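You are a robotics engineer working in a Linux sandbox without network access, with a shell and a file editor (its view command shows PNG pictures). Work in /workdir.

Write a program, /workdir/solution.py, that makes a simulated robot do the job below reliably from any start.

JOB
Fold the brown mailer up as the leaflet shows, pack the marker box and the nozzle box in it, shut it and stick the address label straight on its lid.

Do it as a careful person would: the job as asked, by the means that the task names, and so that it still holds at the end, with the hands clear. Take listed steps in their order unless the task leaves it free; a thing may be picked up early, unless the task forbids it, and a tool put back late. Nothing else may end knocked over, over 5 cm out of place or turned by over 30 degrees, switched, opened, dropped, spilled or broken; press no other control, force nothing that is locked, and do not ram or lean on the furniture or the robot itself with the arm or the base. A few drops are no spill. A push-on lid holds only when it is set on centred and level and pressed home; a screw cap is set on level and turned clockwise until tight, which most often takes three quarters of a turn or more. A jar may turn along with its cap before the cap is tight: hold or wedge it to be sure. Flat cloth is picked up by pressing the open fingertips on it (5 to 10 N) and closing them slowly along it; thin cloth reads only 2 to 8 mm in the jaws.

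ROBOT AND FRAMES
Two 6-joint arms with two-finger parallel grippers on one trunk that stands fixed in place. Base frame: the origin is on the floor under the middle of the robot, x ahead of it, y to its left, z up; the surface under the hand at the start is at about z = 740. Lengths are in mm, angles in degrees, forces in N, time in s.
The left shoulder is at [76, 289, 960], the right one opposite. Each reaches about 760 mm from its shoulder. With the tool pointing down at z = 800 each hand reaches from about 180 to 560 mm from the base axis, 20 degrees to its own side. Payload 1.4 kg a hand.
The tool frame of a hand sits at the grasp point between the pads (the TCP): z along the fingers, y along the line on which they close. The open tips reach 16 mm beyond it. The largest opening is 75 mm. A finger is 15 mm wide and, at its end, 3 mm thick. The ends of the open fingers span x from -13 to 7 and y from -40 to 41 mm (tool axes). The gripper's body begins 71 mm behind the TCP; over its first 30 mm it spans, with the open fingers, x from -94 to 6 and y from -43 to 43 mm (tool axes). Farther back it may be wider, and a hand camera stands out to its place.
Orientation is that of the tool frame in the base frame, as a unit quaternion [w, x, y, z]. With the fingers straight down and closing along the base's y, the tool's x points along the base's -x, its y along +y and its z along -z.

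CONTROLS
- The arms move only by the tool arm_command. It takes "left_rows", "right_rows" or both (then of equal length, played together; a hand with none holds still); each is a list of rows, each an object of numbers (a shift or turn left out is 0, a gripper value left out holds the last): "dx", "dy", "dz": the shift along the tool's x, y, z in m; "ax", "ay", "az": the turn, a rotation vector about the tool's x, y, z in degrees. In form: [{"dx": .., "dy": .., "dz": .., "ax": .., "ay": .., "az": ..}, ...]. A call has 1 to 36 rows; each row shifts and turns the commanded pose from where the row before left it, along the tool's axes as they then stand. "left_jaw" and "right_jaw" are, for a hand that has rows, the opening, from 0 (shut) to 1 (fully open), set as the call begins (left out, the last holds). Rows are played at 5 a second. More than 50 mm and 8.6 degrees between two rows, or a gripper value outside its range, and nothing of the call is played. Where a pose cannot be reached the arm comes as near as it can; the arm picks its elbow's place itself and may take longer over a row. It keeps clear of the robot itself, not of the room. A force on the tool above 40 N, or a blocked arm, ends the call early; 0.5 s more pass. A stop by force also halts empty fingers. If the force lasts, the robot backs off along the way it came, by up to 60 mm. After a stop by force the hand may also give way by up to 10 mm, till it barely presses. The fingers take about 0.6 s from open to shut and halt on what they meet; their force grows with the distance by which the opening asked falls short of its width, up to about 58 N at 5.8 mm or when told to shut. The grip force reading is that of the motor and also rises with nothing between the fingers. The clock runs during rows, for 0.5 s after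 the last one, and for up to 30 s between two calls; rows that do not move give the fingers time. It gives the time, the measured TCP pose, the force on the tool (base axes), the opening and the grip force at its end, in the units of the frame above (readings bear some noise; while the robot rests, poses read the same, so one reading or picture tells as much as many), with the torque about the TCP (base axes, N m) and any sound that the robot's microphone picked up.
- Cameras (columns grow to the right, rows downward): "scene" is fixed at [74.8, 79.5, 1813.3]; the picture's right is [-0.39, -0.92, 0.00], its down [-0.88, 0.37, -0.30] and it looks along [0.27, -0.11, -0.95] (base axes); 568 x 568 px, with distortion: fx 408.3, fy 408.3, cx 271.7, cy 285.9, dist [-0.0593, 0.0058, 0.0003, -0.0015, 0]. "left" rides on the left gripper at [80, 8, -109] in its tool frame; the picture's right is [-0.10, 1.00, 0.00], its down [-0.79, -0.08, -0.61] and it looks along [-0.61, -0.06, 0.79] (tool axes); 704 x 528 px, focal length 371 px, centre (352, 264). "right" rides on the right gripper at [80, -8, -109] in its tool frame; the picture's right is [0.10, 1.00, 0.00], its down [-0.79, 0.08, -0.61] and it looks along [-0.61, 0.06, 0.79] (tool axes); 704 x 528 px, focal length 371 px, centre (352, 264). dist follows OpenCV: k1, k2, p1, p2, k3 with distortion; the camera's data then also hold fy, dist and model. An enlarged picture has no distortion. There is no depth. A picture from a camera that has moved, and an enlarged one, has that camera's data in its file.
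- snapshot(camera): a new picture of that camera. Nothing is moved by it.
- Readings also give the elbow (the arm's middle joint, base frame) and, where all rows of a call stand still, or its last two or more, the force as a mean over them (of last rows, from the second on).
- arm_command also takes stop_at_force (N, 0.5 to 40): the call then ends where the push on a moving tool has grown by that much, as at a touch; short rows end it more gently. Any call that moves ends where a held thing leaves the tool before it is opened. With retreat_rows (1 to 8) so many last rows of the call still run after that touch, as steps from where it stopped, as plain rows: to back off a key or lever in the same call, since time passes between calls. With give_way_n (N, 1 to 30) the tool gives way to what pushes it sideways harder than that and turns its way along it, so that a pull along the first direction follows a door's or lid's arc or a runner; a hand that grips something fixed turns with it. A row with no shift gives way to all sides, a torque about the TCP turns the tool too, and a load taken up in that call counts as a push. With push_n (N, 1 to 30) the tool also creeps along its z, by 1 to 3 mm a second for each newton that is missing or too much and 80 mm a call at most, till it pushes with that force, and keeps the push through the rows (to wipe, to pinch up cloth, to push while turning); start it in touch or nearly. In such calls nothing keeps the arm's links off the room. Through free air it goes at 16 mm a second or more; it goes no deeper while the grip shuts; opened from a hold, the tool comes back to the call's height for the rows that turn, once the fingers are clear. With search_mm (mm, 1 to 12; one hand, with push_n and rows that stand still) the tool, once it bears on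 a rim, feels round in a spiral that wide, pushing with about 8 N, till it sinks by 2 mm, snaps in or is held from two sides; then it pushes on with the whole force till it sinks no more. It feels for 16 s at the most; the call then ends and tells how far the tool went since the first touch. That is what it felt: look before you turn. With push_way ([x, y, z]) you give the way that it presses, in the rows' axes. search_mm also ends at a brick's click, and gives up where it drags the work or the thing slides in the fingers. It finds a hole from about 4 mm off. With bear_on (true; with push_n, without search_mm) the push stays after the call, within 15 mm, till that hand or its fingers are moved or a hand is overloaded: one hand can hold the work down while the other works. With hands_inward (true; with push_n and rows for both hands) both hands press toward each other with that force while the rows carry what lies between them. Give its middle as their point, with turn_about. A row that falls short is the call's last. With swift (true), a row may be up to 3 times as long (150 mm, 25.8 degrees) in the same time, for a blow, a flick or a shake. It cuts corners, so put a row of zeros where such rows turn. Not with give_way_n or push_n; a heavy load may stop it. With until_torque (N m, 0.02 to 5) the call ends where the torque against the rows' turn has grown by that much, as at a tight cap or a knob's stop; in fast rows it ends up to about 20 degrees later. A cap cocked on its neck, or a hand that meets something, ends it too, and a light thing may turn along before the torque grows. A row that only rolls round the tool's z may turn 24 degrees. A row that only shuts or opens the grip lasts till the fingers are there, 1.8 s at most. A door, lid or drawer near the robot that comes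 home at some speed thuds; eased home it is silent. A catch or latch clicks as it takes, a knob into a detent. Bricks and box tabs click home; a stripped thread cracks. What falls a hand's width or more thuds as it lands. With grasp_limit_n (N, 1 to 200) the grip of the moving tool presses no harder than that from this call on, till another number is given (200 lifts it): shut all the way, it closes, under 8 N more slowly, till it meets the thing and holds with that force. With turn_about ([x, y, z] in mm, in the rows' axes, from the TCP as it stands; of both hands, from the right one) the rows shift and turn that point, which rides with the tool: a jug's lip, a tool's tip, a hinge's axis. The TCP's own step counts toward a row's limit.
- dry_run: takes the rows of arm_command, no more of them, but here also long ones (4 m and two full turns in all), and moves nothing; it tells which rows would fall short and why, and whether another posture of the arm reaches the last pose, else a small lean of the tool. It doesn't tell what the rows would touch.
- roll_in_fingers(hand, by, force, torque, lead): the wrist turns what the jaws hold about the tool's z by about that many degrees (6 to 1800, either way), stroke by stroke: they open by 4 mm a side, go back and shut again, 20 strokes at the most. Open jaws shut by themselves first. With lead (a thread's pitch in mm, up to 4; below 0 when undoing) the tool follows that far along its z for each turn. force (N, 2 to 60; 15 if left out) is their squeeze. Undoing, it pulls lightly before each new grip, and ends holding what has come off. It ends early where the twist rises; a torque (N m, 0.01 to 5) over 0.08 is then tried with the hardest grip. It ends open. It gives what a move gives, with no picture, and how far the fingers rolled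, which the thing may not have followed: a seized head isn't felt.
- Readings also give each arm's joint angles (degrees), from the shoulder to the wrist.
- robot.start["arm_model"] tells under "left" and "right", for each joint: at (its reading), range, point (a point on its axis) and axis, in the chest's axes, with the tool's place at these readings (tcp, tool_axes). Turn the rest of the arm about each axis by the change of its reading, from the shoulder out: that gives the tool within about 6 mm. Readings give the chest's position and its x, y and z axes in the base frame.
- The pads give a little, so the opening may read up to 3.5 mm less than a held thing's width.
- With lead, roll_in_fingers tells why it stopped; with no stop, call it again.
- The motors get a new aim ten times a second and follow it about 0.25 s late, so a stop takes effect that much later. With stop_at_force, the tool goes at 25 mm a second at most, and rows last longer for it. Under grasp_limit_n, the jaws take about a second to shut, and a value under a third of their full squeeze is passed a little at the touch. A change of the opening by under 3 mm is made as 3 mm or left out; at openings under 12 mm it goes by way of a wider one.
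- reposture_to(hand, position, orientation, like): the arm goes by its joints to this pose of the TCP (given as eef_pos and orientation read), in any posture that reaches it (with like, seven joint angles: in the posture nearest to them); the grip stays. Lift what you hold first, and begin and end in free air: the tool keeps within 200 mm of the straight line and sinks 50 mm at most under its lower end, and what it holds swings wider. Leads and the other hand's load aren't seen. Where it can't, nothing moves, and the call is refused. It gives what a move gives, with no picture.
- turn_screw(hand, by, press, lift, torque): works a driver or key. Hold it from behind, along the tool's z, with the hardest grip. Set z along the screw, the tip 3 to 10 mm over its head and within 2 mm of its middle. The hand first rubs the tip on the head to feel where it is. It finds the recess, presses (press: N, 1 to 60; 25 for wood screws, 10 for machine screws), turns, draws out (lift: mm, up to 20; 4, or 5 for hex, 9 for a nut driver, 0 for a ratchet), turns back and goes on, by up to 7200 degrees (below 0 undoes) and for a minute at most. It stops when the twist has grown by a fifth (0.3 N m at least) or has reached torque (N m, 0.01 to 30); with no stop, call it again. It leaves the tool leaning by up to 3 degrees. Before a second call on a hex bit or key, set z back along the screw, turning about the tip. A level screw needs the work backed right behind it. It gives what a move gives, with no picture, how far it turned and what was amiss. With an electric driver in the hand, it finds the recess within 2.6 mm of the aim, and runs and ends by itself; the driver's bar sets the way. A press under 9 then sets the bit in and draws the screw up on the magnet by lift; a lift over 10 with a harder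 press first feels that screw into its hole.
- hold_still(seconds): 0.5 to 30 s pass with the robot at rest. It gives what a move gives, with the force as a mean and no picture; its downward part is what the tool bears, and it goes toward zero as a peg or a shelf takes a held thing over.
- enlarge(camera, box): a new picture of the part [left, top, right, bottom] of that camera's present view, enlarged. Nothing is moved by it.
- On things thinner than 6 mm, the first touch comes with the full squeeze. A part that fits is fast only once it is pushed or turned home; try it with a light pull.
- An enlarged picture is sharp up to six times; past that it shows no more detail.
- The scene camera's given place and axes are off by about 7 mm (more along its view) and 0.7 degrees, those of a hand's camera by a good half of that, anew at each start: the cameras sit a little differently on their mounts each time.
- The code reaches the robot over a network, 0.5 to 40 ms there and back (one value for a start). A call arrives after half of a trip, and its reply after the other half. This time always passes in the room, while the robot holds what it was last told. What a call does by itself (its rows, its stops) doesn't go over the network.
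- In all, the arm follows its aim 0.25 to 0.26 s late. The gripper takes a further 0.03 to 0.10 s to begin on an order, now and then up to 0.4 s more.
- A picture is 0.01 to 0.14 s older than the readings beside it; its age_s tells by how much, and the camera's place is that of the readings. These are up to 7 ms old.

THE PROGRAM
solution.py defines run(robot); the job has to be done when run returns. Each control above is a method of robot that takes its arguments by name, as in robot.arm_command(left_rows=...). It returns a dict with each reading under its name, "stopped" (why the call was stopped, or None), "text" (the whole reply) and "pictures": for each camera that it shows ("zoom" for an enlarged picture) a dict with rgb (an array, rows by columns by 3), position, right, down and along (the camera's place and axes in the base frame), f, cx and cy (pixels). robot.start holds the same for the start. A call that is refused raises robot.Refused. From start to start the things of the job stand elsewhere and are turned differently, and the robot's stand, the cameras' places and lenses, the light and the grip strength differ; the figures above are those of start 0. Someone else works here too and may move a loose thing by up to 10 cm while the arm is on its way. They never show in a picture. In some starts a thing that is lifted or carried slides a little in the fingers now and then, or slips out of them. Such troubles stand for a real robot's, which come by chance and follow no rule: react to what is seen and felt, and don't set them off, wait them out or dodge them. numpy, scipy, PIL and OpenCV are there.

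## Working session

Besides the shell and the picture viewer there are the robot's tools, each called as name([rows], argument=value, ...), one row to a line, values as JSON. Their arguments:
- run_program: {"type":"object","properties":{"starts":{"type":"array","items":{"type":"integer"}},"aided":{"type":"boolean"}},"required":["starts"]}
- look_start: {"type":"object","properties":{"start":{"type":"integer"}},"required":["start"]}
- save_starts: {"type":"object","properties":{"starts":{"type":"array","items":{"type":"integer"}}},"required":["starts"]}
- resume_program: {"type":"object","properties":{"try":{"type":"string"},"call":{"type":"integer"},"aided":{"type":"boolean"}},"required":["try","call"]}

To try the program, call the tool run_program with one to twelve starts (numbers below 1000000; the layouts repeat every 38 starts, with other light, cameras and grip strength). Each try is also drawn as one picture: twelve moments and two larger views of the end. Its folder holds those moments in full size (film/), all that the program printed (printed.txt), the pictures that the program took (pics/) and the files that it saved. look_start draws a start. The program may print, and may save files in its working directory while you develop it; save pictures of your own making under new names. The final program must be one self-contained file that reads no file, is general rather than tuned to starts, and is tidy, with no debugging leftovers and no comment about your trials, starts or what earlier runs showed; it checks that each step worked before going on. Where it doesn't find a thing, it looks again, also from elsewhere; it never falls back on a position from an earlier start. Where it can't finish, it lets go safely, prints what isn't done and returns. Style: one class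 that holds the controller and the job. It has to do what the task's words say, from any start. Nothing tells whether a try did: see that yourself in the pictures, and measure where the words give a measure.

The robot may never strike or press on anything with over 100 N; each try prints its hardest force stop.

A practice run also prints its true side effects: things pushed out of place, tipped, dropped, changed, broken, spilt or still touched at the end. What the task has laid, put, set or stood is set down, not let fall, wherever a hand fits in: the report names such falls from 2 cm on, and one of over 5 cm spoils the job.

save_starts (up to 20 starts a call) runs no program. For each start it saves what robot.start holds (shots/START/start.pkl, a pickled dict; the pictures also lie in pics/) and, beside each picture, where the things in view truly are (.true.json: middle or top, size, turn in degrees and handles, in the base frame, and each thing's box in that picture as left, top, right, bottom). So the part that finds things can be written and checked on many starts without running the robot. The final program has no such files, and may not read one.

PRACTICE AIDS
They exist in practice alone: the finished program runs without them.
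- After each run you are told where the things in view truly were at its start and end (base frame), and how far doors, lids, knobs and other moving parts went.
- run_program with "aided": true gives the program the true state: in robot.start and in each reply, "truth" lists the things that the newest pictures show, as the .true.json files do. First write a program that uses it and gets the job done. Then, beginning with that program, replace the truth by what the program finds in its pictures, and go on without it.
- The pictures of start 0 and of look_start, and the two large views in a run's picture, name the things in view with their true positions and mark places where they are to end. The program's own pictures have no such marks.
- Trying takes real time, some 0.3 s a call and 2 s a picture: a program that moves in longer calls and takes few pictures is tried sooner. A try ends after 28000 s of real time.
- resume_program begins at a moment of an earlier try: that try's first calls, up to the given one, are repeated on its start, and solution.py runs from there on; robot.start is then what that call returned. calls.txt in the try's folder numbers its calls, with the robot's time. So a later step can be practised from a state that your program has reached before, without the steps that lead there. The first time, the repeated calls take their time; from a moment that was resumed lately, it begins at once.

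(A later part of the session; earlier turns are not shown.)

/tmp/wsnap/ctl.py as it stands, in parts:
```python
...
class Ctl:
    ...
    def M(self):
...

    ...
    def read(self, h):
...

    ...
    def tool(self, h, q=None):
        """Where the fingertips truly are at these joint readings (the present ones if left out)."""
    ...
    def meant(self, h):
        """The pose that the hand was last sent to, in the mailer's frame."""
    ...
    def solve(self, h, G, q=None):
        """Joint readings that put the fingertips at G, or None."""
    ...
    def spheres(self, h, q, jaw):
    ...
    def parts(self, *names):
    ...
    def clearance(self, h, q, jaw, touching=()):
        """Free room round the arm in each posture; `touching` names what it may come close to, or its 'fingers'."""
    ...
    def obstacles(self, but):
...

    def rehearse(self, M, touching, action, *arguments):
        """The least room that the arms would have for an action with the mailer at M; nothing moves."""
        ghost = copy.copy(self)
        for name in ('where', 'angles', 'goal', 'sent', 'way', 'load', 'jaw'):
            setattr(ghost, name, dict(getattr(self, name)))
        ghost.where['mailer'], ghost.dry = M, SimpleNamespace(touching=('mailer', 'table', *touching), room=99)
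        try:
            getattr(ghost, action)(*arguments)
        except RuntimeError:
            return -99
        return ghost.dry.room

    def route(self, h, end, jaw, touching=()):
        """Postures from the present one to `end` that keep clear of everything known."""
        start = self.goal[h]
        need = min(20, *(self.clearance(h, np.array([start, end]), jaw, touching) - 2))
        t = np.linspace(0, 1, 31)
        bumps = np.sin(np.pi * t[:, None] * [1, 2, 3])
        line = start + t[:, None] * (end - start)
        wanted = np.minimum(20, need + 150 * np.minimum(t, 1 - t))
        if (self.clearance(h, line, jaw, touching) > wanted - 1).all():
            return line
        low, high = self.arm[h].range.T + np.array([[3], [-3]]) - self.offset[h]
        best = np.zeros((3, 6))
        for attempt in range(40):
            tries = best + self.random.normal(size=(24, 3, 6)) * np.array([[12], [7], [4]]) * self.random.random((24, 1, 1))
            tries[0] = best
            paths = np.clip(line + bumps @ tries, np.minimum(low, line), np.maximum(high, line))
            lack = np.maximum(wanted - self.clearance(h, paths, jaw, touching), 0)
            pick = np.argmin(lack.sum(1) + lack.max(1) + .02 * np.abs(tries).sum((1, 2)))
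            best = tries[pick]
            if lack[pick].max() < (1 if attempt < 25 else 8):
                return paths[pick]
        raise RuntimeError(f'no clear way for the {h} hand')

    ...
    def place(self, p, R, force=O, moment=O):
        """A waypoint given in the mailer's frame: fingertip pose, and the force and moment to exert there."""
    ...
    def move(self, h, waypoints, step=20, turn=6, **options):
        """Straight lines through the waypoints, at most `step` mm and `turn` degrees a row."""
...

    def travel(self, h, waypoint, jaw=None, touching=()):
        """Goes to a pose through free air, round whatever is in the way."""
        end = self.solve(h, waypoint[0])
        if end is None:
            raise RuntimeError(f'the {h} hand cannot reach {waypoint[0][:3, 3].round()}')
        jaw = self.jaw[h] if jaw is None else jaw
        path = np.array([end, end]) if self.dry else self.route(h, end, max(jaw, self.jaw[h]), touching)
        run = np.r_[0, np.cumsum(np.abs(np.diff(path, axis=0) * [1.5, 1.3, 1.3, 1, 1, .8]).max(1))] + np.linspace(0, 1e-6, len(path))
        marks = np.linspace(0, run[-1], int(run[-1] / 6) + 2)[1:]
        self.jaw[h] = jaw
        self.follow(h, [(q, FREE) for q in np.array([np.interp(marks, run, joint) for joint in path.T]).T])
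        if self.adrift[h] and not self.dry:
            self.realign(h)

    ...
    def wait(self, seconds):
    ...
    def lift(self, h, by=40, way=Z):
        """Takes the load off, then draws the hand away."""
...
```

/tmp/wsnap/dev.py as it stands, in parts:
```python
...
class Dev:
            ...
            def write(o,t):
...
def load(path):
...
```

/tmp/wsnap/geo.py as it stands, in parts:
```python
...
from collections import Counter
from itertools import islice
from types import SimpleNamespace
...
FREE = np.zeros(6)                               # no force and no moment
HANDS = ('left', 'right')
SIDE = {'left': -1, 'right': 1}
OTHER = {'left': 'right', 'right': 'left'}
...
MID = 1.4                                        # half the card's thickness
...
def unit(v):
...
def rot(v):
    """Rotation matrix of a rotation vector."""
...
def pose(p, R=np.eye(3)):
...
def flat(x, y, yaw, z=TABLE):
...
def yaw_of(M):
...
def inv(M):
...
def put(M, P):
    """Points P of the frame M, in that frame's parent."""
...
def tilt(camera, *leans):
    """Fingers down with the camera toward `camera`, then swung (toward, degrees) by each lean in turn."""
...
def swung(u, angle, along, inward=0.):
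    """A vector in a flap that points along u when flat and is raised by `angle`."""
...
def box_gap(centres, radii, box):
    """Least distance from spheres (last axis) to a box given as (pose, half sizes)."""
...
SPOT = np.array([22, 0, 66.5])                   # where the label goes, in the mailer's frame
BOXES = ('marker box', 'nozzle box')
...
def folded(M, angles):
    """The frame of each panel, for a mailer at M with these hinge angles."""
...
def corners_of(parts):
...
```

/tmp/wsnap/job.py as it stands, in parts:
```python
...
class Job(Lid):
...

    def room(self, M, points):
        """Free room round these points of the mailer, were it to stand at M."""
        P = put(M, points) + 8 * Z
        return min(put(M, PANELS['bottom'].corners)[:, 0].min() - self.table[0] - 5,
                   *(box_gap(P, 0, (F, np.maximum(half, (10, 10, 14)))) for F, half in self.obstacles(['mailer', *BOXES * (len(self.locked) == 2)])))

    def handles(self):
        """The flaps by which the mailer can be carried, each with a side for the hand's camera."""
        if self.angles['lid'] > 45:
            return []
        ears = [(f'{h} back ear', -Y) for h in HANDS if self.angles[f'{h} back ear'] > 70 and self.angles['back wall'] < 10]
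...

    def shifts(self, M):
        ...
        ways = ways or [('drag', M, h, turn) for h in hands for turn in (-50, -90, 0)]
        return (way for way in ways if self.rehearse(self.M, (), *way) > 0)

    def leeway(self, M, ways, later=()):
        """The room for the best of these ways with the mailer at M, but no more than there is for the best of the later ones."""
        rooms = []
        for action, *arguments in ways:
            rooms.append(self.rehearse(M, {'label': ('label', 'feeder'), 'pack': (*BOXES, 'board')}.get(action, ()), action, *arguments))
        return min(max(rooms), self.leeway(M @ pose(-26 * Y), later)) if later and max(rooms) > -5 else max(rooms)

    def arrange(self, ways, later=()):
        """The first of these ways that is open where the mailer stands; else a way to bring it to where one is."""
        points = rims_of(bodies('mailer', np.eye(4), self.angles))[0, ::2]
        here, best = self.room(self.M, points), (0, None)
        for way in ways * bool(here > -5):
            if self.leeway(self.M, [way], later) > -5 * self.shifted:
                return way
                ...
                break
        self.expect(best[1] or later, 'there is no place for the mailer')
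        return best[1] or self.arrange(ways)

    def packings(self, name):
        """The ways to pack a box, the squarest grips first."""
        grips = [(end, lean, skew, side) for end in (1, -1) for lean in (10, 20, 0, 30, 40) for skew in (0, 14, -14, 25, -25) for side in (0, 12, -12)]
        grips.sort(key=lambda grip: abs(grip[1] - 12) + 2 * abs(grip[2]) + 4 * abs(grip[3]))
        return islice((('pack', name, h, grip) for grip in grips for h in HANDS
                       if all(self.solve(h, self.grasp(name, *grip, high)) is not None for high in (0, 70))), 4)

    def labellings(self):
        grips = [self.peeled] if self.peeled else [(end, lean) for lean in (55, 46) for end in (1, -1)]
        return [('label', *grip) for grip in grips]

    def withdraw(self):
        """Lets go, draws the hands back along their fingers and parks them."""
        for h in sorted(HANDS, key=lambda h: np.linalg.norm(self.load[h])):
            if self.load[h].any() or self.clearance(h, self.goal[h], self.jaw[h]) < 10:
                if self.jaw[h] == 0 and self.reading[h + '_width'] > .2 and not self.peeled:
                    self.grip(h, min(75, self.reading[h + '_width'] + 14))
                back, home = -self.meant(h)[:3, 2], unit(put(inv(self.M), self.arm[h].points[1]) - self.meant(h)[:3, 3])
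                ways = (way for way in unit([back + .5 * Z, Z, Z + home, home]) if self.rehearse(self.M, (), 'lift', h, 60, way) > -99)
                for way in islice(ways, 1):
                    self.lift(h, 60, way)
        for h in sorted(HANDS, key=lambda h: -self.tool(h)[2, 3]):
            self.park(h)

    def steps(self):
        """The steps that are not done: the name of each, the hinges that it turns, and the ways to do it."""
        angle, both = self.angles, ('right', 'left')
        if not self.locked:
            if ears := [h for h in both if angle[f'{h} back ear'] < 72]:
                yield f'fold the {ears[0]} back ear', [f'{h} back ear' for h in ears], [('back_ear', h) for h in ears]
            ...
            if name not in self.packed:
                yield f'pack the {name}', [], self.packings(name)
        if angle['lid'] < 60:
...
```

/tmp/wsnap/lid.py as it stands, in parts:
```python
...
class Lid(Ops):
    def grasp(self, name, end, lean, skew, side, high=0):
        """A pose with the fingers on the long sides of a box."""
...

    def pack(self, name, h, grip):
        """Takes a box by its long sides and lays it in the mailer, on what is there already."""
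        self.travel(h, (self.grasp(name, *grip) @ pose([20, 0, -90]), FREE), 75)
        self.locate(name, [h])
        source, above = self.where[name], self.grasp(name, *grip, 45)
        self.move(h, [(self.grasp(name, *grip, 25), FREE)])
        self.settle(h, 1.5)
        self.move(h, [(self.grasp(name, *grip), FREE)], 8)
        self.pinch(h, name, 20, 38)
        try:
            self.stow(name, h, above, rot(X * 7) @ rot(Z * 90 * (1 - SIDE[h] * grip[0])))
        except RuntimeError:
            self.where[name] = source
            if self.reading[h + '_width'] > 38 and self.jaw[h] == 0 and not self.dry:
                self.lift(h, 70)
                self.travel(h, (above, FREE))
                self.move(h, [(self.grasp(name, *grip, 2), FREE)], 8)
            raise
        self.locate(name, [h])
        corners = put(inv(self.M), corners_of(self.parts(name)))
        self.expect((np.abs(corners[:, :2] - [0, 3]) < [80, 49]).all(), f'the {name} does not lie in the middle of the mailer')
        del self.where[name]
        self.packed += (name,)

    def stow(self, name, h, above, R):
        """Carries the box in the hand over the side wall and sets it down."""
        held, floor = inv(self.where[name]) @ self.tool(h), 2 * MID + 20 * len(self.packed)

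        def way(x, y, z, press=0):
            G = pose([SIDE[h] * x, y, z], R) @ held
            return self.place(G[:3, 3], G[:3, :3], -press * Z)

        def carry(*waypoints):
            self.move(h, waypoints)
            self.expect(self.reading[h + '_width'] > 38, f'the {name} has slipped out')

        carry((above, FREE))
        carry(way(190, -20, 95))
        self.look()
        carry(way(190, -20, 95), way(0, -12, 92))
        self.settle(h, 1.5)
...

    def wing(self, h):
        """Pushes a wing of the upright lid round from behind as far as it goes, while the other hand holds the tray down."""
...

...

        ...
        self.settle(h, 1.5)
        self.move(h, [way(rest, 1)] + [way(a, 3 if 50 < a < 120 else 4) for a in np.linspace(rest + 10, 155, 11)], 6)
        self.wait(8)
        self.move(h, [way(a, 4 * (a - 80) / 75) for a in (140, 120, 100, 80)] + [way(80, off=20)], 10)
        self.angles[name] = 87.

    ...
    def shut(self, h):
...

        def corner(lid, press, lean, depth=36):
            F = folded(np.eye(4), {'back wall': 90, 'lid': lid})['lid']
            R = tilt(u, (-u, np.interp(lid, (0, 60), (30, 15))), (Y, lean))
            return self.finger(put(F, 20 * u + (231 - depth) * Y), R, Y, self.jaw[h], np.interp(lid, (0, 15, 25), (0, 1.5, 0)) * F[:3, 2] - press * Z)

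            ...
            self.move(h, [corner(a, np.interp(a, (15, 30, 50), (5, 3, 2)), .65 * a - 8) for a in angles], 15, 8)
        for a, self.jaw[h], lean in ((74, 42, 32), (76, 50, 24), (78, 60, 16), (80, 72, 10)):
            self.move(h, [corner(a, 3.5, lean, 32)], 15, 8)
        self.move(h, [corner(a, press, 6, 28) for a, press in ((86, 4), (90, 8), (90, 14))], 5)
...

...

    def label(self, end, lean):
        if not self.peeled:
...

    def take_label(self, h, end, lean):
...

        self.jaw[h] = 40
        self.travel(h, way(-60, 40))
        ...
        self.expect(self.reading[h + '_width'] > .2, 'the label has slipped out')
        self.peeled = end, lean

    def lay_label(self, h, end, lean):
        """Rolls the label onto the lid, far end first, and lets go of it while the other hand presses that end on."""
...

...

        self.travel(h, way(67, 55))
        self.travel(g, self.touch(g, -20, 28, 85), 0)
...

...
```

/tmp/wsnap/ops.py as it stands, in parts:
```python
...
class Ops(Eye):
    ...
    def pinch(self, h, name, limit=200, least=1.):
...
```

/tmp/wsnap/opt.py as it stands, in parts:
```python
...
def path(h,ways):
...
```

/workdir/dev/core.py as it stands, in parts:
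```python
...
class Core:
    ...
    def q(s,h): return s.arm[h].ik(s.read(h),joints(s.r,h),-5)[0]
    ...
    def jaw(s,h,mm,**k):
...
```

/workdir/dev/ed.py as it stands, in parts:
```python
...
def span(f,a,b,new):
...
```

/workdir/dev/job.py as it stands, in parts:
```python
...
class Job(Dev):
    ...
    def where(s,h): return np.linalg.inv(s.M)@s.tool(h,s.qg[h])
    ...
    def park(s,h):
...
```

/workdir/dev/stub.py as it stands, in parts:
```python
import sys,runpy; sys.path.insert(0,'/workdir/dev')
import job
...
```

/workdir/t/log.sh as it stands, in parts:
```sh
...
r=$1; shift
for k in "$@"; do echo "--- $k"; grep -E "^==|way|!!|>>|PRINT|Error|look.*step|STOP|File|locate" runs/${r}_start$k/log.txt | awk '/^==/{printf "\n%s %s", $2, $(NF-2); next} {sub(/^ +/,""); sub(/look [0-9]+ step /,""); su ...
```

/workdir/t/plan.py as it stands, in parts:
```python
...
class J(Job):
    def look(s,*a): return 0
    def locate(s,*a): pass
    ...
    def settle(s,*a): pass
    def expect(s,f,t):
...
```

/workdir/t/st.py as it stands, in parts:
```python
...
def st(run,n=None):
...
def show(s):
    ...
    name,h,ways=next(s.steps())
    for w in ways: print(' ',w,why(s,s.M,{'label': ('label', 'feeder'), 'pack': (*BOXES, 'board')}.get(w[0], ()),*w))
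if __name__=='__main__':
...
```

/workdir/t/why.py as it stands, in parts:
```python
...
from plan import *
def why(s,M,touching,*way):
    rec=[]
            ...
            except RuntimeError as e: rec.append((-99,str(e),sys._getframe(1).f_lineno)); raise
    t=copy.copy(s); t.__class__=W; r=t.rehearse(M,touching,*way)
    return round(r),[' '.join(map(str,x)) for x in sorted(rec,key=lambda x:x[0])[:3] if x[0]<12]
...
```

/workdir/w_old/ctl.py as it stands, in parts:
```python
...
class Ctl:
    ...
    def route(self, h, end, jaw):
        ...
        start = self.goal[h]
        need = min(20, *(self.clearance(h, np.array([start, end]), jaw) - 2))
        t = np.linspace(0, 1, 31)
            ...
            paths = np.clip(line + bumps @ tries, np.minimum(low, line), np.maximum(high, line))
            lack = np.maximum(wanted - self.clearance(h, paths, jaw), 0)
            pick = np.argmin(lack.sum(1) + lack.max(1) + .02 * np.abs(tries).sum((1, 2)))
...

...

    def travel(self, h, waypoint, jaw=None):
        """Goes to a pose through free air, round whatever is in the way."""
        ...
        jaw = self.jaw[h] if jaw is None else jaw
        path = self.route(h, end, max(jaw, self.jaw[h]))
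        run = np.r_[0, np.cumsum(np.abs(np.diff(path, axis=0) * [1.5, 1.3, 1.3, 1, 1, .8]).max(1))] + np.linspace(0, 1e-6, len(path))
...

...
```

```bash
cd /workdir; for k in 38 48 57 73 42; do echo "--- $k"; grep -E "wing|shut|crease|look.*step" runs/076_start$k/log.txt | sed -n '/fold the right wing/,$p' | sed -e 's/  */ /g' -e 's/ [0-9.]*s$//' | grep -vE "crease [0-9]|look [0-9]+ (hold|wing|crease)|^ way|^==" | cut -c1-130 | head -42; done
```

```text
--- 38
 612 wing 72 r at [121.8 72. 113.8] lag [ 0.5 0.4 -1.8] w 0.0 lead 0.5 
 615 wing 74 r at [ 49. 47.4 121.6] lag [-0.4 -7.9 -9.6] w 0.0 lead 1.7 
 617 wing 76 r at [115.6 22.1 110.7] lag [-0.8 -0.6 1.3] w 0.0 lead 0.9 
 look 624 step sr moved 2 M(388,4,-87) err (0,1,-0.4) 0.77/254 0.79/259 rwing 93/91 lwing -1/?
 637 wing 72 l at [-122.2 72.4 109.8] lag [-0.1 -0. 2.2] w 0.0 lead 1.6 
 639 wing 74 l at [-51.9 50.1 119. ] lag [ 3.3 -10.6 -7. ] w 0.0 lead 1.5 
 641 wing 76 l at [-114.7 22.5 111.7] lag [-0.1 -1. 0.3] w 0.0 lead 0.9 
 look 648 step sr moved 3 M(388,4,-87) err (0,1,-0.6) 0.79/268 0.79/267 rwing 95/91 lwing 87/?
 look 665 step sr moved 4 M(385,4,-88) err (1,-1,-0.2) 0.98/364 0.99/371 rwing 93/91 tf 40/39 lwing 87/?
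 look 682 step s moved 4 M(428,-74,-79) err (1,1,-0.3) 0.92/272 tf 40/35
 look 686 shut sr moved 0 M(428,-74,-79) err (1,1,-0.2) 0.91/356 tf 40/35 lwt 92/86
 687 shut 118 r at [ 17.7 79.7 228.6] lag [ 2.3 -0.7 -2.8] w 65.9 lead 1.0 
 692 shut 121 r at [ 18.2 53.7 214.4] lag [ 1.8 1. -2.8] w 65.9 lead 1.6 
 693 shut 121 r at [ 19.9 36.8 186.9] lag [ 0.1 -2.9 -5.1] w 65.9 lead 2.6 
 694 shut 121 r at [ 19.6 51.1 165.5] lag [ 0.4 -4.9 -7.3] w 66.2 lead 3.1 
 695 shut 123 r at [ 20. 32.7 141.3] lag [-0. 6.3 1.4] w 38.4 lead 2.3 
 696 shut 125 r at [ 21.1 13. 128.6] lag [-1.1 5.6 8.1] w 38.4 lead 2.6 
 697 shut 125 r at [ 19.7 1.5 123.5] lag [ 0.3 -5.5 -1.7] w 38.4 lead 2.3 
 698 shut 125 r at [ 19.1 -11.5 106.4] lag [ 0.9 -11.4 -11.7] w 38.4 lead 3.0 
 699 shut 125 r at [ 18.4 -12.3 93.9] lag [ 1.6 -14.9 -12.5] w 36.2 lead 5.0 
 700 shut 127 r at [ 18. -13.3 93.3] lag [ 2.1 -22.2 -15.2] w 41.0 lead 7.9 
 701 shut 127 r at [ 17.3 -13.5 95.5] lag [ 2.7 -27.8 -19.1] w 49.0 lead 7.7 
 702 shut 127 r at [ 14.7 -19.3 92.2] lag [ 5.3 -28.7 -16.5] w 60.2 lead 7.0 
 703 shut 127 r at [ 17.3 -26.1 88.1] lag [ 2.7 -29. -13. ] w 70.1 lead 6.5 
 704 shut 128 r at [ 19.4 -24.3 80.7] lag [ 0.6 -36.6 -16.5] w 70.4 lead 10.3 
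 look 713 step sl moved 83 M(379,-116,-88) err (1,-1,0.4) 0.10/37 0.10/34 0.78/283 0.95/370 tf 90/79 lwt 92/86 lid 16/14 liw 88/93
 look 716 step slr moved 0 M(379,-116,-89) err (1,-1,0.3) 0.97/441 0.97/442 tf 91/79 lwing 88/87 lwt 92/86 lid 16/14 liw 88/93 rwi
 look 736 step s moved 9 M(430,-72,-78) err (1,-1,-0.1) 0.88/225 tf 91/81
 look 740 shut sr moved 0 M(430,-72,-78) err (1,-1,-0.1) 0.86/283 tf 91/81 lwt 92/86 liw 88/93
 741 shut 118 r at [ 18.2 40.1 197. ] lag [ 1.8 -1.8 -1.1] w 65.9 lead 0.7 
 745 shut 121 r at [ 19.1 34.9 179.3] lag [ 0.9 -1.1 -2. ] w 65.9 lead 1.2 
 746 shut 121 r at [ 21. 41.1 163.8] lag [-1. -2.4 3.6] w 66.2 lead 2.0 
 747 shut 121 r at [ 20.4 51.7 158.6] lag [-0.4 -5.5 -0.4] w 66.2 lead 2.0 
 748 shut 123 r at [ 21.3 32.7 139. ] lag [-1.3 6.3 3.7] w 38.1 lead 2.5 
 749 shut 125 r at [ 23.9 7.3 123.4] lag [-3.9 11.2 13.3] w 38.4 lead 1.8 
 750 shut 125 r at [ 22.7 -3.5 118.9] lag [-2.7 -0.4 2.8] w 38.4 lead 1.2 
 751 shut 125 r at [ 22.4 -16.7 99.5] lag [-2.4 -6.1 -4.8] w 38.4 lead 2.6 
 752 shut 125 r at [ 22.7 -23.4 82.6] lag [-2.7 -3.9 -1.2] w 38.4 lead 2.2 
 753 shut 127 r at [ 21.3 -30.7 76.9] lag [-1.3 -4.8 1.2] w 40.3 lead 4.3 
 754 shut 127 r at [ 21.6 -34.9 76.1] lag [-1.6 -6.4 0.3] w 50.6 lead 4.4 
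 755 shut 127 r at [ 21.3 -41.3 74.5] lag [-1.3 -6.6 1.2] w 59.5 lead 4.0 
 756 shut 127 r at [ 21. -46.7 74.1] lag [-1. -8.5 0.9] w 71.7 lead 3.7 
--- 48
 570 wing 72 r at [121.3 71.9 108.5] lag [1. 0.5 3.5] w 0.0 lead 1.3 
 575 wing 74 r at [ 49.9 47.2 119.3] lag [-1.3 -7.7 -7.3] w 0.0 lead 1.6 
 577 wing 76 r at [115.1 21.5 111. ] lag [-0.3 0. 1. ] w 0.0 lead 1.1 
 look 585 step slr moved 2 M(386,35,-85) err (1,-1,0.0) 0.85/379 0.89/406 lwing -1/0 rwing 94/92
 597 wing 72 l at [-122.5 69.6 108.7] lag [0.1 2.8 3.3] w 0.0 lead 0.6 
 600 wing 74 l at [-52.2 47.6 119.8] lag [ 3.6 -8.1 -7.8] w 0.0 lead 2.2 
 602 wing 76 l at [-115.2 21.9 110.3] lag [ 0.4 -0.4 1.7] w 0.0 lead 0.8 
 look 610 step slr moved 1 M(386,35,-85) err (1,-1,0.1) 0.92/414 0.92/423 lwing 88/87 rwing 94/92
 look 632 step slr moved 4 M(383,35,-85) err (0,-2,-0.1) 0.91/432 0.91/433 lwing 89/87 tf 40/39 rwing 94/92
 look 649 step slr moved 5 M(429,-72,-79) err (-0,1,-0.5) 0.71/222
 look 654 shut slr moved 0 M(429,-72,-79) err (-0,1,-0.4) 0.77/311
 655 shut 118 r at [ 17.9 78.7 225.6] lag [2.1 0.6 0.3] w 65.8 lead 0.7 
 659 shut 121 r at [ 19.4 54.3 213.6] lag [ 0.6 0.6 -1.8] w 65.8 lead 0.9 
 660 shut 121 r at [ 20. 34.4 184.9] lag [-0. -0.5 -3. ] w 65.8 lead 1.8 
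 661 shut 121 r at [ 19.8 47.5 163.3] lag [ 0.2 -1.3 -5. ] w 65.9 lead 2.4 
 662 shut 123 r at [ 20.1 28.4 140.3] lag [-0.1 10.6 2.4] w 38.1 lead 2.7 
 663 shut 125 r at [ 20.8 10.3 128.5] lag [-0.8 8.2 8.2] w 38.2 lead 2.2 
 664 shut 125 r at [ 20.5 -1.3 122.6] lag [-0.5 -2.7 -0.9] w 38.2 lead 1.5 
 665 shut 125 r at [ 19.4 -14.2 106.1] lag [ 0.6 -8.6 -11.4] w 38.2 lead 2.4 
 666 shut 125 r at [ 19. -18.9 91.8] lag [ 1. -8.3 -10.4] w 38.4 lead 2.8 
 667 shut 127 r at [ 18.6 -18.8 92.4] lag [ 1.5 -16.8 -14.3] w 41.0 lead 6.3 
 668 shut 127 r at [ 18.2 -19.7 92.8] lag [ 1.8 -21.6 -16.3] w 50.9 lead 7.0 
 669 shut 127 r at [ 18.2 -21.1 94. ] lag [ 1.8 -26.8 -18.3] w 60.6 lead 6.0 
 670 shut 127 r at [ 17.9 -26.6 91.7] lag [ 2.1 -28.5 -16.6] w 72.5 lead 6.3 
 671 shut 128 r at [ 18.7 -20.8 78. ] lag [ 1.3 -40.1 -13.9] w 72.8 lead 12.3 
 look 684 step lr moved 29 M(440,-66,-87) err (-59,58,1.9) 0.08/15 0.35/61 0.12/31 0.13/34 tf 90/78 lid 38/16
 look 686 step l moved 137 M(471,-199,-87) err (74,87,1.5) 0.33/53 0.33/63 0.12/26 0.49/114 tf 88/78 lwing 87/87 rwing 96/91 lid 4
 PRINT Trouble while trying to shut the lid: the mailer has moved.
 look 698 step slr moved 2 M(378,-119,-90) err (0,0,-0.3) 0.84/390 tf 88/78 lid 47/22
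 look 703 shut slr moved 0 M(379,-119,-90) err (0,1,-0.3) 0.72/348 tf 88/78 lid 47/22
 704 shut 118 r at [ 19. 41.1 197.7] lag [1. 0.5 2. ] w 65.8 lead 0.6 
 707 shut 121 r at [ 20.7 33.4 177.7] lag [-0.7 0.4 2.1] w 65.8 lead 0.7 
 708 shut 121 r at [ 22. 38.2 166.4] lag [-2. -0.2 2. ] w 65.8 lead 1.7 
 709 shut 121 r at [ 21.9 44.7 160. ] lag [-1.9 1.4 -1.8] w 65.8 lead 2.6 
 710 shut 123 r at [ 21.2 21.1 136.7] lag [-1.2 17.9 5.9] w 38.1 lead 2.5 
 711 shut 125 r at [ 23.9 1.9 123.8] lag [-3.9 16.6 12.9] w 38.1 lead 1.2 
 712 shut 125 r at [ 23.9 -8.3 118.5] lag [-3.9 4.3 3.3] w 38.1 lead 1.1 
 713 shut 125 r at [ 23.3 -22.1 96.9] lag [-3.3 -0.7 -2.2] w 38.1 lead 1.5 
 714 shut 125 r at [ 24.2 -29.6 77.3] lag [-4.2 2.4 4.1] w 38.1 lead 1.3 
 715 shut 127 r at [ 23.1 -31.2 76.7] lag [-3.1 -4.4 1.4] w 42.2 lead 3.9 
 716 shut 127 r at [ 23. -42. 72.1] lag [-3. 0.7 4.4] w 50.2 lead 2.6 
 717 shut 127 r at [ 22.5 -48. 72. ] lag [-2.5 0. 3.7] w 60.5 lead 2.8 
--- 57
 576 wing 72 r at [121.1 71.3 108.2] lag [1.2 1.1 3.8] w 0.0 lead 1.6 
 579 wing 74 r at [ 51.1 48.8 121. ] lag [-2.5 -9.3 -9. ] w 0.0 lead 2.1 
 581 wing 76 r at [114.5 21.1 110.4] lag [0.4 0.4 1.6] w 0.0 lead 0.7 
 look 589 step slr moved 2 M(388,63,-86) err (-1,-1,-0.0) 0.79/299 0.81/307 lwing 0/0 rwing 93/?
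 603 wing 72 l at [-123.1 71.2 111.2] lag [0.8 1.2 0.8] w 0.0 lead 0.7 
 607 wing 74 l at [-50.2 47. 118.2] lag [ 1.6 -7.5 -6.2] w 0.0 lead 2.0 
 609 wing 76 l at [-115.2 21.1 109.9] lag [0.3 0.4 2.1] w 0.0 lead 0.8 
 look 617 step slr moved 6 M(388,63,-86) err (-2,-1,0.0) 0.81/299 0.81/299 lwing 88/87 rwing 93/?
 look 640 step slr moved 5 M(385,61,-86) err (-1,-1,0.0) 0.80/324 0.84/387 lwing 88/87 tf 43/38 rwing 91/?
 look 645 shut slr moved 1 M(386,61,-86) err (-1,-0,0.2) 0.84/399 tf 43/38
 646 shut 118 r at [ 18.8 76.3 225.2] lag [ 1.2 0.4 -0. ] w 65.8 lead 2.3 
 647 shut 121 r at [ 18.8 54. 213. ] lag [ 1.2 -1.8 -3.3] w 65.8 lead 2.0 
 648 shut 121 r at [ 19.7 33.4 184. ] lag [ 0.3 0.4 -3.1] w 65.8 lead 1.8 
 649 shut 121 r at [ 20.2 48. 161.8] lag [-0.2 -1.8 -3.6] w 65.8 lead 1.7 
 650 shut 123 r at [ 20.1 32.6 140.8] lag [-0.1 6.4 1.9] w 38.0 lead 1.8 
 651 shut 125 r at [ 21.7 10. 129.7] lag [-1.7 8.5 7. ] w 38.3 lead 2.3 
 652 shut 125 r at [ 20.7 -0.6 120.6] lag [-0.7 -3.4 1.2] w 38.3 lead 1.7 
 653 shut 125 r at [ 19.8 -15.9 101.4] lag [ 0.2 -6.9 -6.7] w 38.3 lead 2.0 
 654 shut 125 r at [ 19.9 -22.4 89. ] lag [ 0.1 -4.8 -7.6] w 38.3 lead 2.1 
 655 shut 127 r at [ 19.5 -32.4 78.2] lag [ 0.5 -3.1 -0.1] w 40.6 lead 2.8 
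 656 shut 127 r at [ 19.8 -38.8 75.4] lag [ 0.2 -2.5 1.1] w 50.2 lead 2.5 
 657 shut 127 r at [ 18.6 -41.5 76.2] lag [ 1.4 -6.5 -0.4] w 60.3 lead 3.0 
 658 shut 127 r at [ 19. -48.9 76. ] lag [ 1. -6.2 -0.9] w 72.5 lead 2.6 
 659 shut 128 r at [ 23.6 -63.3 56.8] lag [-3.6 2.4 7.3] w 72.5 lead 5.5 
 look 667 step slr moved 27 M(366,56,-89) err (-0,-1,0.1) 1.00/556 1.00/555 lid 89/91
 look 706 step slr moved 3 M(364,55,-90) err (-1,-1,-0.2) 1.00/600 1.00/600 lid 89/91
 look 724 step slr moved 0 M(364,55,-89) err (-1,-1,-0.1) 1.00/546 1.00/546 lid 89/91
--- 73
 598 wing 72 r at [122.5 72.2 109.7] lag [-0.2 0.2 2.3] w 0.0 lead 0.8 
 602 wing 74 r at [ 50.8 47.7 120. ] lag [-2.3 -8.2 -8. ] w 0.0 lead 1.8 
 604 wing 76 r at [116.1 22.1 111.5] lag [-1.2 -0.6 0.5] w 0.0 lead 0.7 
 look 611 step sr moved 1 M(387,61,-87) err (0,0,-0.7) 0.87/267 0.87/287 lwing -1/0 liw 88/95 rwing 88/?
 628 wing 72 l at [-123.4 72. 110.8] lag [1.1 0.4 1.2] w 0.0 lead 1.4 
 633 wing 74 l at [-52.7 46.1 114.9] lag [ 4.1 -6.6 -2.9] w 0.0 lead 1.0 
 635 wing 76 l at [-116. 19.8 111. ] lag [1.2 1.7 1. ] w 0.0 lead 0.8 
 look 642 step sr moved 3 M(388,61,-87) err (0,1,-0.8) 0.86/244 0.86/243 lwing 88/87 liw 88/95 rwing 88/?
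 look 662 step sr moved 5 M(384,62,-88) err (0,-3,-0.2) 0.78/250 0.77/250 lwing 88/87 liw 88/95 tf 41/39 rwing 88/?
 look 667 shut slr moved 4 M(388,62,-88) err (0,1,0.1) 0.78/211
 668 shut 118 r at [ 20.4 76.1 224. ] lag [-0.4 2.3 1.7] w 66.0 lead 0.7 
 673 shut 121 r at [ 20.5 54.6 213.4] lag [-0.5 -0.7 -2.4] w 66.0 lead 0.6 
 674 shut 121 r at [ 21.3 31. 183.6] lag [-1.3 2.8 -2. ] w 66.0 lead 2.2 
 675 shut 121 r at [ 21.7 46.9 160. ] lag [-1.7 -0.7 -1.8] w 66.1 lead 2.1 
 676 shut 123 r at [ 21.5 29.7 139.6] lag [-1.5 9.2 3. ] w 38.2 lead 2.1 
 677 shut 125 r at [ 21.6 11.9 128.6] lag [-1.6 6.6 8.1] w 37.9 lead 3.2 
 678 shut 125 r at [ 21.6 -1.4 118.5] lag [-1.5 -2.6 3.3] w 37.9 lead 1.6 
 679 shut 125 r at [ 21.2 -17. 99.7] lag [-1.2 -5.8 -5. ] w 38.1 lead 1.6 
 680 shut 125 r at [ 20.9 -23. 88.1] lag [-0.9 -4.2 -6.7] w 38.2 lead 1.9 
 681 shut 127 r at [ 20.3 -32.1 76.7] lag [-0.2 -3.5 1.4] w 40.5 lead 2.8 
 682 shut 127 r at [ 19.8 -37.4 75.6] lag [ 0.2 -3.9 0.8] w 48.4 lead 2.6 
 683 shut 127 r at [ 19.7 -42.3 75.3] lag [ 0.3 -5.6 0.4] w 60.9 lead 2.4 
 684 shut 127 r at [ 19.3 -47.2 76.6] lag [ 0.7 -7.9 -1.5] w 72.5 lead 2.7 
 685 shut 128 r at [ 23.9 -62.1 58.2] lag [-3.9 1.2 6. ] w 72.5 lead 5.4 
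 look 696 step slr moved 36 M(360,58,-91) err (0,0,-0.7) 0.27/118 0.26/114 0.99/531 0.99/527 lid 89/91 liw 88/95
 look 738 step slr moved 2 M(357,58,-91) err (-0,1,0.3) 0.97/430 0.97/428 lid 92/91 liw 88/95
 look 756 step slr moved 1 M(357,58,-92) err (1,0,0.2) 0.96/427 0.96/430 lid 92/91 liw 88/95
--- 42
 552 wing 72 r at [121. 71.4 110.3] lag [1.3 1. 1.7] w 0.0 lead 1.3 
 557 wing 74 r at [ 50.1 48.5 121.3] lag [-1.5 -9. -9.3] w 0.0 lead 1.7 
 559 wing 76 r at [115.1 20.7 111.2] lag [-0.2 0.8 0.8] w 0.0 lead 0.8 
 look 566 step sr moved 2 M(386,32,-86) err (-1,-1,-0.2) 0.79/230 0.84/241 lwing 0/0 rwing 96/89
 579 wing 72 l at [-123.5 72.2 110.9] lag [1.2 0.2 1.1] w 0.0 lead 0.7 
 581 wing 74 l at [-49.7 48.4 118.6] lag [ 1.1 -8.9 -6.6] w 0.0 lead 1.4 
 583 wing 76 l at [-115. 21.7 108.9] lag [ 0.2 -0.2 3.1] w 0.0 lead 1.2 
 look 590 step sr moved 1 M(386,32,-86) err (-1,-1,-0.2) 0.85/249 0.85/249 lwing 88/93 rwing 96/89
 look 607 step sr moved 4 M(385,31,-87) err (-1,-1,0.3) 0.75/237 0.87/333 lwing 88/93 rwing 93/89 tf 43/?
 look 611 take sr moved 1 M(385,31,-87) err (-1,-1,0.4) 0.92/342 tf 43/37 lwing 88/93
 look 623 step sr moved 2 M(425,-73,-80) err (-2,1,-0.6) 0.71/242 tf 43/35
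 look 627 shut sr moved 2 M(426,-73,-80) err (-1,2,-0.9) 0.70/285 tf 43/35 lwing 88/93
 628 shut 118 r at [ 18.9 74.9 225.2] lag [1.1 1.7 0. ] w 66.0 lead 0.4 
 632 shut 121 r at [ 19.7 52.1 212.8] lag [ 0.3 -0. -3.1] w 66.0 lead 0.5 
 633 shut 121 r at [ 20.5 35. 184.5] lag [-0.5 -1.1 -3.7] w 66.0 lead 1.9 
 634 shut 121 r at [ 20.3 47.2 162.7] lag [-0.3 -1. -4.5] w 66.1 lead 2.8 
 635 shut 123 r at [ 20.7 31.8 143.3] lag [-0.7 7.1 -0.7] w 38.3 lead 2.7 
 636 shut 125 r at [ 22.9 10.7 131.2] lag [-2.9 7.8 5.5] w 38.0 lead 2.2 
 637 shut 125 r at [ 22.2 -1.2 123.1] lag [-2.2 -2.8 -1.3] w 38.0 lead 1.5 
 638 shut 125 r at [ 22. -17.3 104.4] lag [-2. -5.5 -9.7] w 38.1 lead 1.4 
 639 shut 125 r at [ 22. -24.8 87.1] lag [-2. -2.4 -5.7] w 38.0 lead 2.0 
 640 shut 127 r at [ 21. -33.2 79.3] lag [-1. -2.3 -1.2] w 40.3 lead 4.3 
 641 shut 127 r at [ 20.2 -40.7 76.3] lag [-0.2 -0.6 0.1] w 51.1 lead 3.3 
 642 shut 127 r at [ 21.5 -45.1 76. ] lag [-1.5 -2.9 -0.3] w 60.4 lead 3.3 
 643 shut 127 r at [ 21. -49.6 76.3] lag [-1. -5.6 -1.2] w 72.5 lead 3.2 
 644 shut 128 r at [ 25.8 -67.8 56.8] lag [-5.8 6.9 7.4] w 72.5 lead 4.8 
 look 652 step slr moved 26 M(408,-81,-83) err (-1,0,-0.1) 0.93/503 0.92/493 lid 94/91
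 look 696 step slr moved 4 M(406,-82,-84) err (-0,-0,0.4) 0.93/549 0.93/553 lid 97/91
 look 714 step slr moved 0 M(406,-82,-84) err (-0,-0,0.5) 0.91/462 0.91/462 lid 98/91
```

```bash
cd /workdir; cp -r w w_076; cat > /tmp/e.py <<'EOF'
import sys; sys.path.insert(0,'/workdir/dev'); from ed import *
# rehearsal: the action itself says what it may touch
sub('ctl.py','def rehearse(self, M, touching, action, *arguments):','def rehearse(self, M, action, *arguments):')
sub('ctl.py',"SimpleNamespace(touching=('mailer', 'table', *touching), room=99)","SimpleNamespace(touching=('table', 'mailer'), room=99)")
sub('ctl.py',"    def route(self, h, end, jaw, touching=()):","""    def allow(self, *names):
        \"\"\"Tells a rehearsal which things the hands may come close to from now on.\"\"\"
        if self.dry:
            self.dry.touching = 'table', *names

    def route(self, h, end, jaw):""")
s=open('/workdir/w/ctl.py').read()
s=s.replace("np.array([start, end]), jaw, touching)","np.array([start, end]), jaw)").replace("self.clearance(h, line, jaw, touching)","self.clearance(h, line, jaw)").replace("self.clearance(h, paths, jaw, touching)","self.clearance(h, paths, jaw)")
s=s.replace("def travel(self, h, waypoint, jaw=None, touching=()):","def travel(self, h, waypoint, jaw=None):").replace("max(jaw, self.jaw[h]), touching)","max(jaw, self.jaw[h]))")
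open('/workdir/w/ctl.py','w').write(s)
sub('job.py',"self.rehearse(self.M, (), *way) > 0","self.rehearse(self.M, *way) > 0")
sub('job.py',"self.rehearse(self.M, (), 'lift', h, 60, way)","self.rehearse(self.M, 'lift', h, 60, way)")
EOF
python /tmp/e.py; grep -n "touching\|travel(.*\[" w/*.py | grep -v "^w/label\|^w/opt" | cut -c1-170
sed -i 's/def why(s,M,touching,\*way)/def why(s,M,*way)/; s/t.rehearse(M,touching,\*way)/t.rehearse(M,*way)/' t/why.py
sed -i "s/why(s,s.M,{'label': ('label', 'feeder'), 'pack': (\*BOXES, 'board')}.get(w\[0\], ()),\*w)/why(s,s.M,*w)/" t/st.py; tail -5 t/st.py
```

```text
w/ctl.py:97:    def clearance(self, h, q, jaw, touching=()):
w/ctl.py:98:        """Free room round the arm in each posture; `touching` names what it may come close to, or its 'fingers'."""
w/ctl.py:100:        if 'fingers' in touching:
w/ctl.py:103:        if 'table' not in touching:
w/ctl.py:105:        for box in self.obstacles(touching):
w/ctl.py:117:        ghost.where['mailer'], ghost.dry = M, SimpleNamespace(touching=('table', 'mailer'), room=99)
w/ctl.py:127:            self.dry.touching = 'table', *names
w/ctl.py:216:            self.dry.room = min(self.dry.room, self.clearance(h, np.array([q for q, _ in path]), self.jaw[h], self.dry.touching).min(),
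w/lid.py:13:        self.travel(h, (self.grasp(name, *grip) @ pose([20, 0, -90]), FREE), 75)
w/ops.py:45:        self.travel(h, self.place(p - 55 * R[:, 2], R), 28)
w/ops.py:181:        self.travel(h, way(rest, self.angles['front wall'], 50, skew), 32)
w/stub.py:47:    def route(s,h,end,jaw,touching=()):
w/stub.py:48:        if not s.fast: return super().route(h,end,jaw,touching)
    pts=rims_of(bodies('mailer',np.eye(4),s.angles))[0,::2]; print(' here',round(s.room(s.M,pts)))
    name,h,ways=next(s.steps())
    for w in ways: print(' ',w,why(s,s.M,*w))
if __name__=='__main__':
    for a in sys.argv[1:]: print(a); show(st(*a.split('/')))
```

```bash
cd /workdir; sed -i 's/def route(s,h,end,jaw,touching=()):/def route(s,h,end,jaw):/; s/super().route(h,end,jaw,touching)/super().route(h,end,jaw)/' w/stub.py; cat > /tmp/c.py <<'EOF'
import sys; sys.path.insert(0,'/workdir/t')
from st import *
s=st('076_start63',None)
N=sorted(int(f.split('/')[-1][:-4]) for f in glob.glob('/workdir/runs/076_start63/st/*.pkl')); print(N)
h='left'
for floor in (2.8,22.8):
  for lean in (0,10,20,30,35,40,48):
    o=[]
    for skew in (0,8,-8,16,-16):
        cam=rot(Z*skew)@X*SIDE[h]; R=rot(X*7)@tilt(cam,(-cam,lean))
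        G=s.M@pose([0,-2,floor+8],R); q=s.solve(h,G)
        if q is None: o.append(None); continue
        c,r=s.spheres(h,q,60)
        d={n:box_gap(c,r,(F@PANELS[n].centre,PANELS[n].half)) for n,F in folded(s.M,s.angles).items() if n!='bottom'}
        n=min(d,key=d.get); o.append((round(d[n]),''.join(w[0] for w in n.split())))
    print(floor,lean,o)
EOF
timeout 100 python /tmp/c.py
```

```text
[55, 102, 123, 168, 211, 241, 270, 297, 315, 380, 439, 487, 521]
2.8 0 [(-4, 'fw'), (-8, 'tf'), (-10, 'fw'), (-15, 'l'), (-10, 'fw')]
2.8 10 [(-14, 'tf'), (-15, 'tf'), (-12, 'tf'), (-17, 'tf'), (-11, 'tf')]
2.8 20 [(-15, 'tf'), (-11, 'tf'), (-19, 'tf'), (-7, 'tf'), (-22, 'tf')]
2.8 30 [(-16, 'tf'), (-7, 'tf'), (-25, 'tf'), (-8, 'fw'), (-34, 'tf')]
2.8 35 [(-17, 'tf'), (-7, 'fw'), (-29, 'tf'), (-9, 'fw'), (-35, 'tf')]
2.8 40 [(-17, 'tf'), (-7, 'fw'), (-32, 'tf'), (-10, 'fw'), (-29, 'tf')]
2.8 48 [(-18, 'tf'), (-7, 'fw'), (-37, 'tf'), (-11, 'fw'), (-33, 'tf')]
22.8 0 [(-3, 'tf'), (-8, 'tf'), (2, 'tf'), (-15, 'l'), (2, 'fw')]
22.8 10 [(-14, 'tf'), (-15, 'tf'), (-12, 'tf'), (-17, 'tf'), (-11, 'tf')]
22.8 20 [(-14, 'tf'), (-10, 'tf'), (-19, 'tf'), (-6, 'tf'), (-22, 'tf')]
22.8 30 [(-15, 'tf'), (-5, 'tf'), (-25, 'tf'), (1, 'fw'), (-34, 'tf')]
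22.8 35 [(-16, 'tf'), (-4, 'tf'), (-29, 'tf'), (-2, 'fw'), (-34, 'tf')]
22.8 40 [(-17, 'tf'), (-3, 'fw'), (-32, 'tf'), (-5, 'fw'), (-28, 'tf')]
22.8 48 [(-18, 'tf'), (-7, 'fw'), (-37, 'tf'), (-10, 'fw'), (-33, 'tf')]
```

```bash
cd /workdir; cat > /tmp/c.py <<'EOF'
import sys; sys.path.insert(0,'/workdir/t')
from st import *
s=st('076_start63',487); h='left'; n='marker box'; print(s.where[n][:3,3],yaw_of(s.where[n]),s.arm[h].points[1])
for side in (0,-8,-14,-20):
  for lean in (30,40,48,55):
    o=[]
    for skew in (0,8,14,20,25):
        Q=[s.solve(h,s.grasp(n,-1,lean,skew,side,hi)) for hi in (0,45)]+[s.solve(h,s.grasp(n,-1,lean,skew,side)@pose([20,0,-90]))]
        o.append('   -  ' if any(q is None for q in Q) else '%2d/%3d'%(min(q[2] for q in Q),s.clearance(h,Q[0],75,['fingers',*BOXES])))
    print(side,lean,*o)
EOF
timeout 100 python /tmp/c.py
```

```text
[669. 321. 758.] -78.54447202286933 [ 76. 312. 960.]
0 30    -      -      -      -      -  
0 40    -      -      -      -      -  
0 48    -      -      -      -   32/ 12
0 55    -      -      -   28/ -1 47/ -1
-8 30    -      -      -      -   13/ 33
-8 40    -      -   13/ 30 35/ 34 44/ 33
-8 48    -      -   29/ 19 47/ 16 55/ 14
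-8 55    -      -   37/  1 53/  1 62/  0
-14 30    -   19/ 37 34/ 41 41/ 44 44/ 46
-14 40    -   33/ 38 45/ 36 54/ 35 58/ 34
-14 48    -   36/ 21 51/ 20 60/ 17 66/ 15
-14 55    -   32/  3 54/  3 64/  3 71/  1
-20 30 41/ 44 50/ 48 54/ 50 57/ 51 59/ 52
-20 40 39/ 39 53/ 38 61/ 37 66/ 35 69/ 35
-20 48 28/ 22 54/ 22 64/ 20 70/ 18 75/ 16
-20 55    -   54/  4 65/  4 73/  4 79/  2
```

```bash
cd /workdir; cat > /tmp/e.py <<'EOF'
import sys; sys.path.insert(0,'/workdir/dev'); from ed import *
span('lid.py',"    def pack(self, name, h, grip):","    def wing(self, h):",'''    def pack(self, name, h, grip):
        """Takes a box by its long sides and lays it in the mailer, on what is there already."""
        self.allow('board', *BOXES)
        self.travel(h, (self.grasp(name, *grip) @ pose([20, 0, -90]), FREE), 75)
        self.locate(name, [h])
        source, above = self.where[name], self.grasp(name, *grip, 45)
        for high in (25, 0):
            self.move(h, [(self.grasp(name, *grip, high), FREE)], 8 + high / 2)
            self.expect(np.linalg.norm(self.lag(h)) < 9, f'the {h} hand does not get to the {name}')
            if high:
                self.settle(h, 1.5)
        self.pinch(h, name, 20, 38)
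        try:
            self.stow(name, h, above, grip[1], abs(grip[3]))
        except RuntimeError:
            self.where[name] = source
            if self.loaded(h) and not self.dry:
                self.lift(h, 70)
                self.travel(h, (above, FREE))
            raise
        self.locate(name, [h])
        corners = put(inv(self.M), corners_of(self.parts(name)))
        self.expect((np.abs(corners[:, :2] - [0, 3]) < [80, 49]).all(), f'the {name} does not lie in the middle of the mailer')
        del self.where[name]
        self.packed += (name,)

    def loaded(self, h):
        """Whether the hand holds a box."""
        return self.jaw[h] == 0 and self.reading[h + '_width'] > 38

    def stow(self, name, h, above, lean, side):
        """Carries the box in the hand over the side wall and sets it down."""
        u, floor = SIDE[h] * X, 2 * MID + 20 * len(self.packed)
        R = rot(X * 7) @ tilt(u, (-u, lean))
        middle = R @ put(inv(self.tool(h)), self.where[name][:3, 3])

        def way(x, y, z, press=0):
            return self.place(x * u + y * Y + (z + side / 2) * Z - middle, R, -press * Z)

        def carry(*waypoints):
            self.move(h, waypoints)
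            self.expect(self.loaded(h), f'the {name} has slipped out')

        carry((above, FREE))
        carry(way(190, -20, 95))
        self.look()
        self.allow('mailer', 'board', *BOXES)
        carry(way(190, -20, 95), way(0, -12, 92))
        self.settle(h, 1.5)
        self.move(h, [way(0, -2, floor + 24), way(0, -2, floor + 12, 2)], 8)
        self.expect(self.lag(h)[2] > -7, f'the {name} does not go down into the mailer')
        self.grip(h, min(75, self.reading[h + '_width'] + 12))
        self.move(h, [way(0, -10, 75), way(20, -16, 110)], 10)
        self.where[name] = self.M @ pose([0, -2, floor + 10])

    def set_down(self, h):
        """Lowers the box in the hand till it rests on something."""
        G = self.meant(h)
        for z in np.arange(G[2, 3], 4, -8):
            if self.lag(h)[2] > -5:
                self.move(h, [self.place([*G[:2, 3], z], G[:3, :3])])

''')
sub('lid.py',"""for a in np.linspace(rest + 10, 155, 11)], 6)
        self.wait(8)""","""for a in np.linspace(rest + 10, 155, 11)], 6)
        self.wait(13)""")
sub('lid.py',"self.angles[name] = 87.","self.angles[name] = 92.")
sub('lid.py',"def corner(lid, press, lean, depth=36):","def corner(lid, press, lean, depth=36, sway=0):")
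sub('lid.py',"put(F, 20 * u + (231 - depth) * Y)","put(F, (20 + sway) * u + (231 - depth) * Y)")
span('lid.py',"        for a, self.jaw[h], lean in ((74, 42, 32)","            self.move(h, [corner(a, 3.5, lean, 32)], 15, 8)",'''        self.jaw[h] = 42
        for sway in (0, 7, -7, 0):
            self.move(h, [corner(74, 3.5, 32, 32, sway)], 15, 8)
            if self.lag(h)[2] > -7:
                break
        self.expect(self.lag(h)[2] > -7, 'the lid is stuck on its way down')
        for a, self.jaw[h], lean in ((76, 50, 24), (78, 60, 16), (80, 72, 10)):
''')
span('lid.py',"    def label(self, end, lean):","        self.jaw[h] = 40",'''    def label(self, *grip):
        if not self.peeled:
            self.take_label('right', *grip)
        self.lay_label('right', *grip)

    def take_label(self, h, end, lean, slant):
        """Peels the label off its feeder by its free end."""
        def way(y, z):
            return self.where['label'] @ pose(y * Y + z * Z + swung(Y, lean, self.jaw[h] / 2), tilt(end * X, (Y, lean)) @ rot(Y * slant)), FREE

        self.allow('label', 'feeder')
''')
sub('lid.py',"self.peeled = end, lean\n","self.peeled = end, lean, slant\n")
span('lid.py',"    def lay_label(self, h, end, lean):","        self.travel(h, way(67, 55))",'''    def lay_label(self, h, end, lean, slant):
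        """Rolls the label onto the lid, far end first, and lets go of it while the other hand presses that end on."""
        g, R = OTHER[h], tilt(end * X, (Y, lean - 9)) @ rot(Y * slant)

        def way(n, high=0, back=0):
            return self.place(SPOT + [0, .34 * n - 23 - back, .75 * n + high] + swung(Y, lean - 9, self.jaw[h] / 2), R)

        self.allow('mailer')
''')
# job
span('job.py',"    def room(self, M, points):","    def handles(self):",'''    def footing(self, M):
        """How much nearer to the table's edge than at M the mailer may stand."""
        return put(M, [(-100, -33, 0), (100, -33, 0)])[:, 0].min() - self.table[0] - 5

    def room(self, M, points):
        """Free room round these points of the mailer, were it to stand at M."""
        P, others = put(M, points) + 8 * Z, self.obstacles(['mailer', *BOXES * (len(self.locked) == 2)])
        return min(self.footing(M), *(box_gap(P, 0, (F, np.maximum(half, (10, 10, 14)))) for F, half in others))

''')
span('job.py',"    def leeway(self, M, ways, later=()):","    def arrange(self",'''    def leeway(self, M, ways, later=()):
        """The room for the best of these ways with the mailer at M, but no more than there is for the later ones once it has slid forward."""
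        room = -99
        for way in ways:
            if room < 10:
                room = max(room, self.rehearse(M, *way))
        for slid in (M @ flat(0, -12, 4, 0), M @ flat(0, -36, -4, 0)) if later else ():
            if room > -10:
                room = min(room, self.footing(slid) + 15, self.leeway(slid, later))
        return room

''')
sub('job.py',"""        self.expect(best[1] or later, 'there is no place for the mailer')
        return best[1] or self.arrange(ways)
""","""        if best[1] or later:
            return best[1] or self.arrange(ways)
        way = max(ways, key=lambda way: self.rehearse(self.M, *way))
        self.expect(self.rehearse(self.M, *way) > -15, 'there is no place for the mailer')
        return way
""")
span('job.py',"    def packings(self, name):","    def steps(self):",'''    def packings(self, name):
        """The ways to pack a box with the elbow well bent, the squarest grips first."""
        grips = product((1, -1), (10, 20, 0, 30, 40, 48), (0, 14, -14, 22, -22), (0, 14, -14))
        for grip, h in product(sorted(grips, key=lambda grip: abs(grip[1] - 12) + 2 * abs(grip[2]) + 4 * abs(grip[3])), HANDS):
            postures = (self.solve(h, self.grasp(name, *grip, high)) for high in (0, 45))
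            if all(q is not None and q[2] > 40 for q in postures):
                yield 'pack', name, h, grip

    def labellings(self):
        grips = [self.peeled] if self.peeled else [(end, lean, slant) for slant in (0, 20, -20) for lean in (55, 46) for end in (1, -1)]
        return [('label', *grip) for grip in grips]

    def withdraw(self):
        """Lets go, draws the hands back along their fingers and parks them."""
        for h in sorted(HANDS, key=lambda h: np.linalg.norm(self.load[h])):
            if self.loaded(h):
                self.set_down(h)
            holding = self.jaw[h] == 0 and self.reading[h + '_width'] > .2 and not self.peeled
            if holding:
                self.grip(h, min(75, self.reading[h + '_width'] + 14))
            if holding or self.load[h].any() or self.clearance(h, self.goal[h], self.jaw[h]) < 10:
                back, home = -self.meant(h)[:3, 2], unit(put(inv(self.M), self.arm[h].points[1]) - self.meant(h)[:3, 3])
                ways = (way for way in unit([back + .5 * Z, Z, Z + home, home]) if self.rehearse(self.M, 'lift', h, 60, way) > -99)
                for way in islice(ways, 1):
                    self.lift(h, 60, way)
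        for h in sorted(HANDS, key=lambda h: -self.tool(h)[2, 3]):
            self.park(h)

''')
sub('job.py',"[], self.packings(name)","[], islice(self.packings(name), 8)")
sub('geo.py',"from itertools import islice","from itertools import islice, product")
EOF
python /tmp/e.py; sed -n 1,12p t/plan.py >/dev/null; grep -n "def arrange" -A32 w/job.py | head -5
```

```text
41:    def arrange(self, ways, later=()):
42-        """The first of these ways that is open where the mailer stands; else a way to bring it to where one is."""
43-        points = rims_of(bodies('mailer', np.eye(4), self.angles))[0, ::2]
44-        here, best = self.room(self.M, points), (0, None)
45-        for way in ways * bool(here > -5):
```

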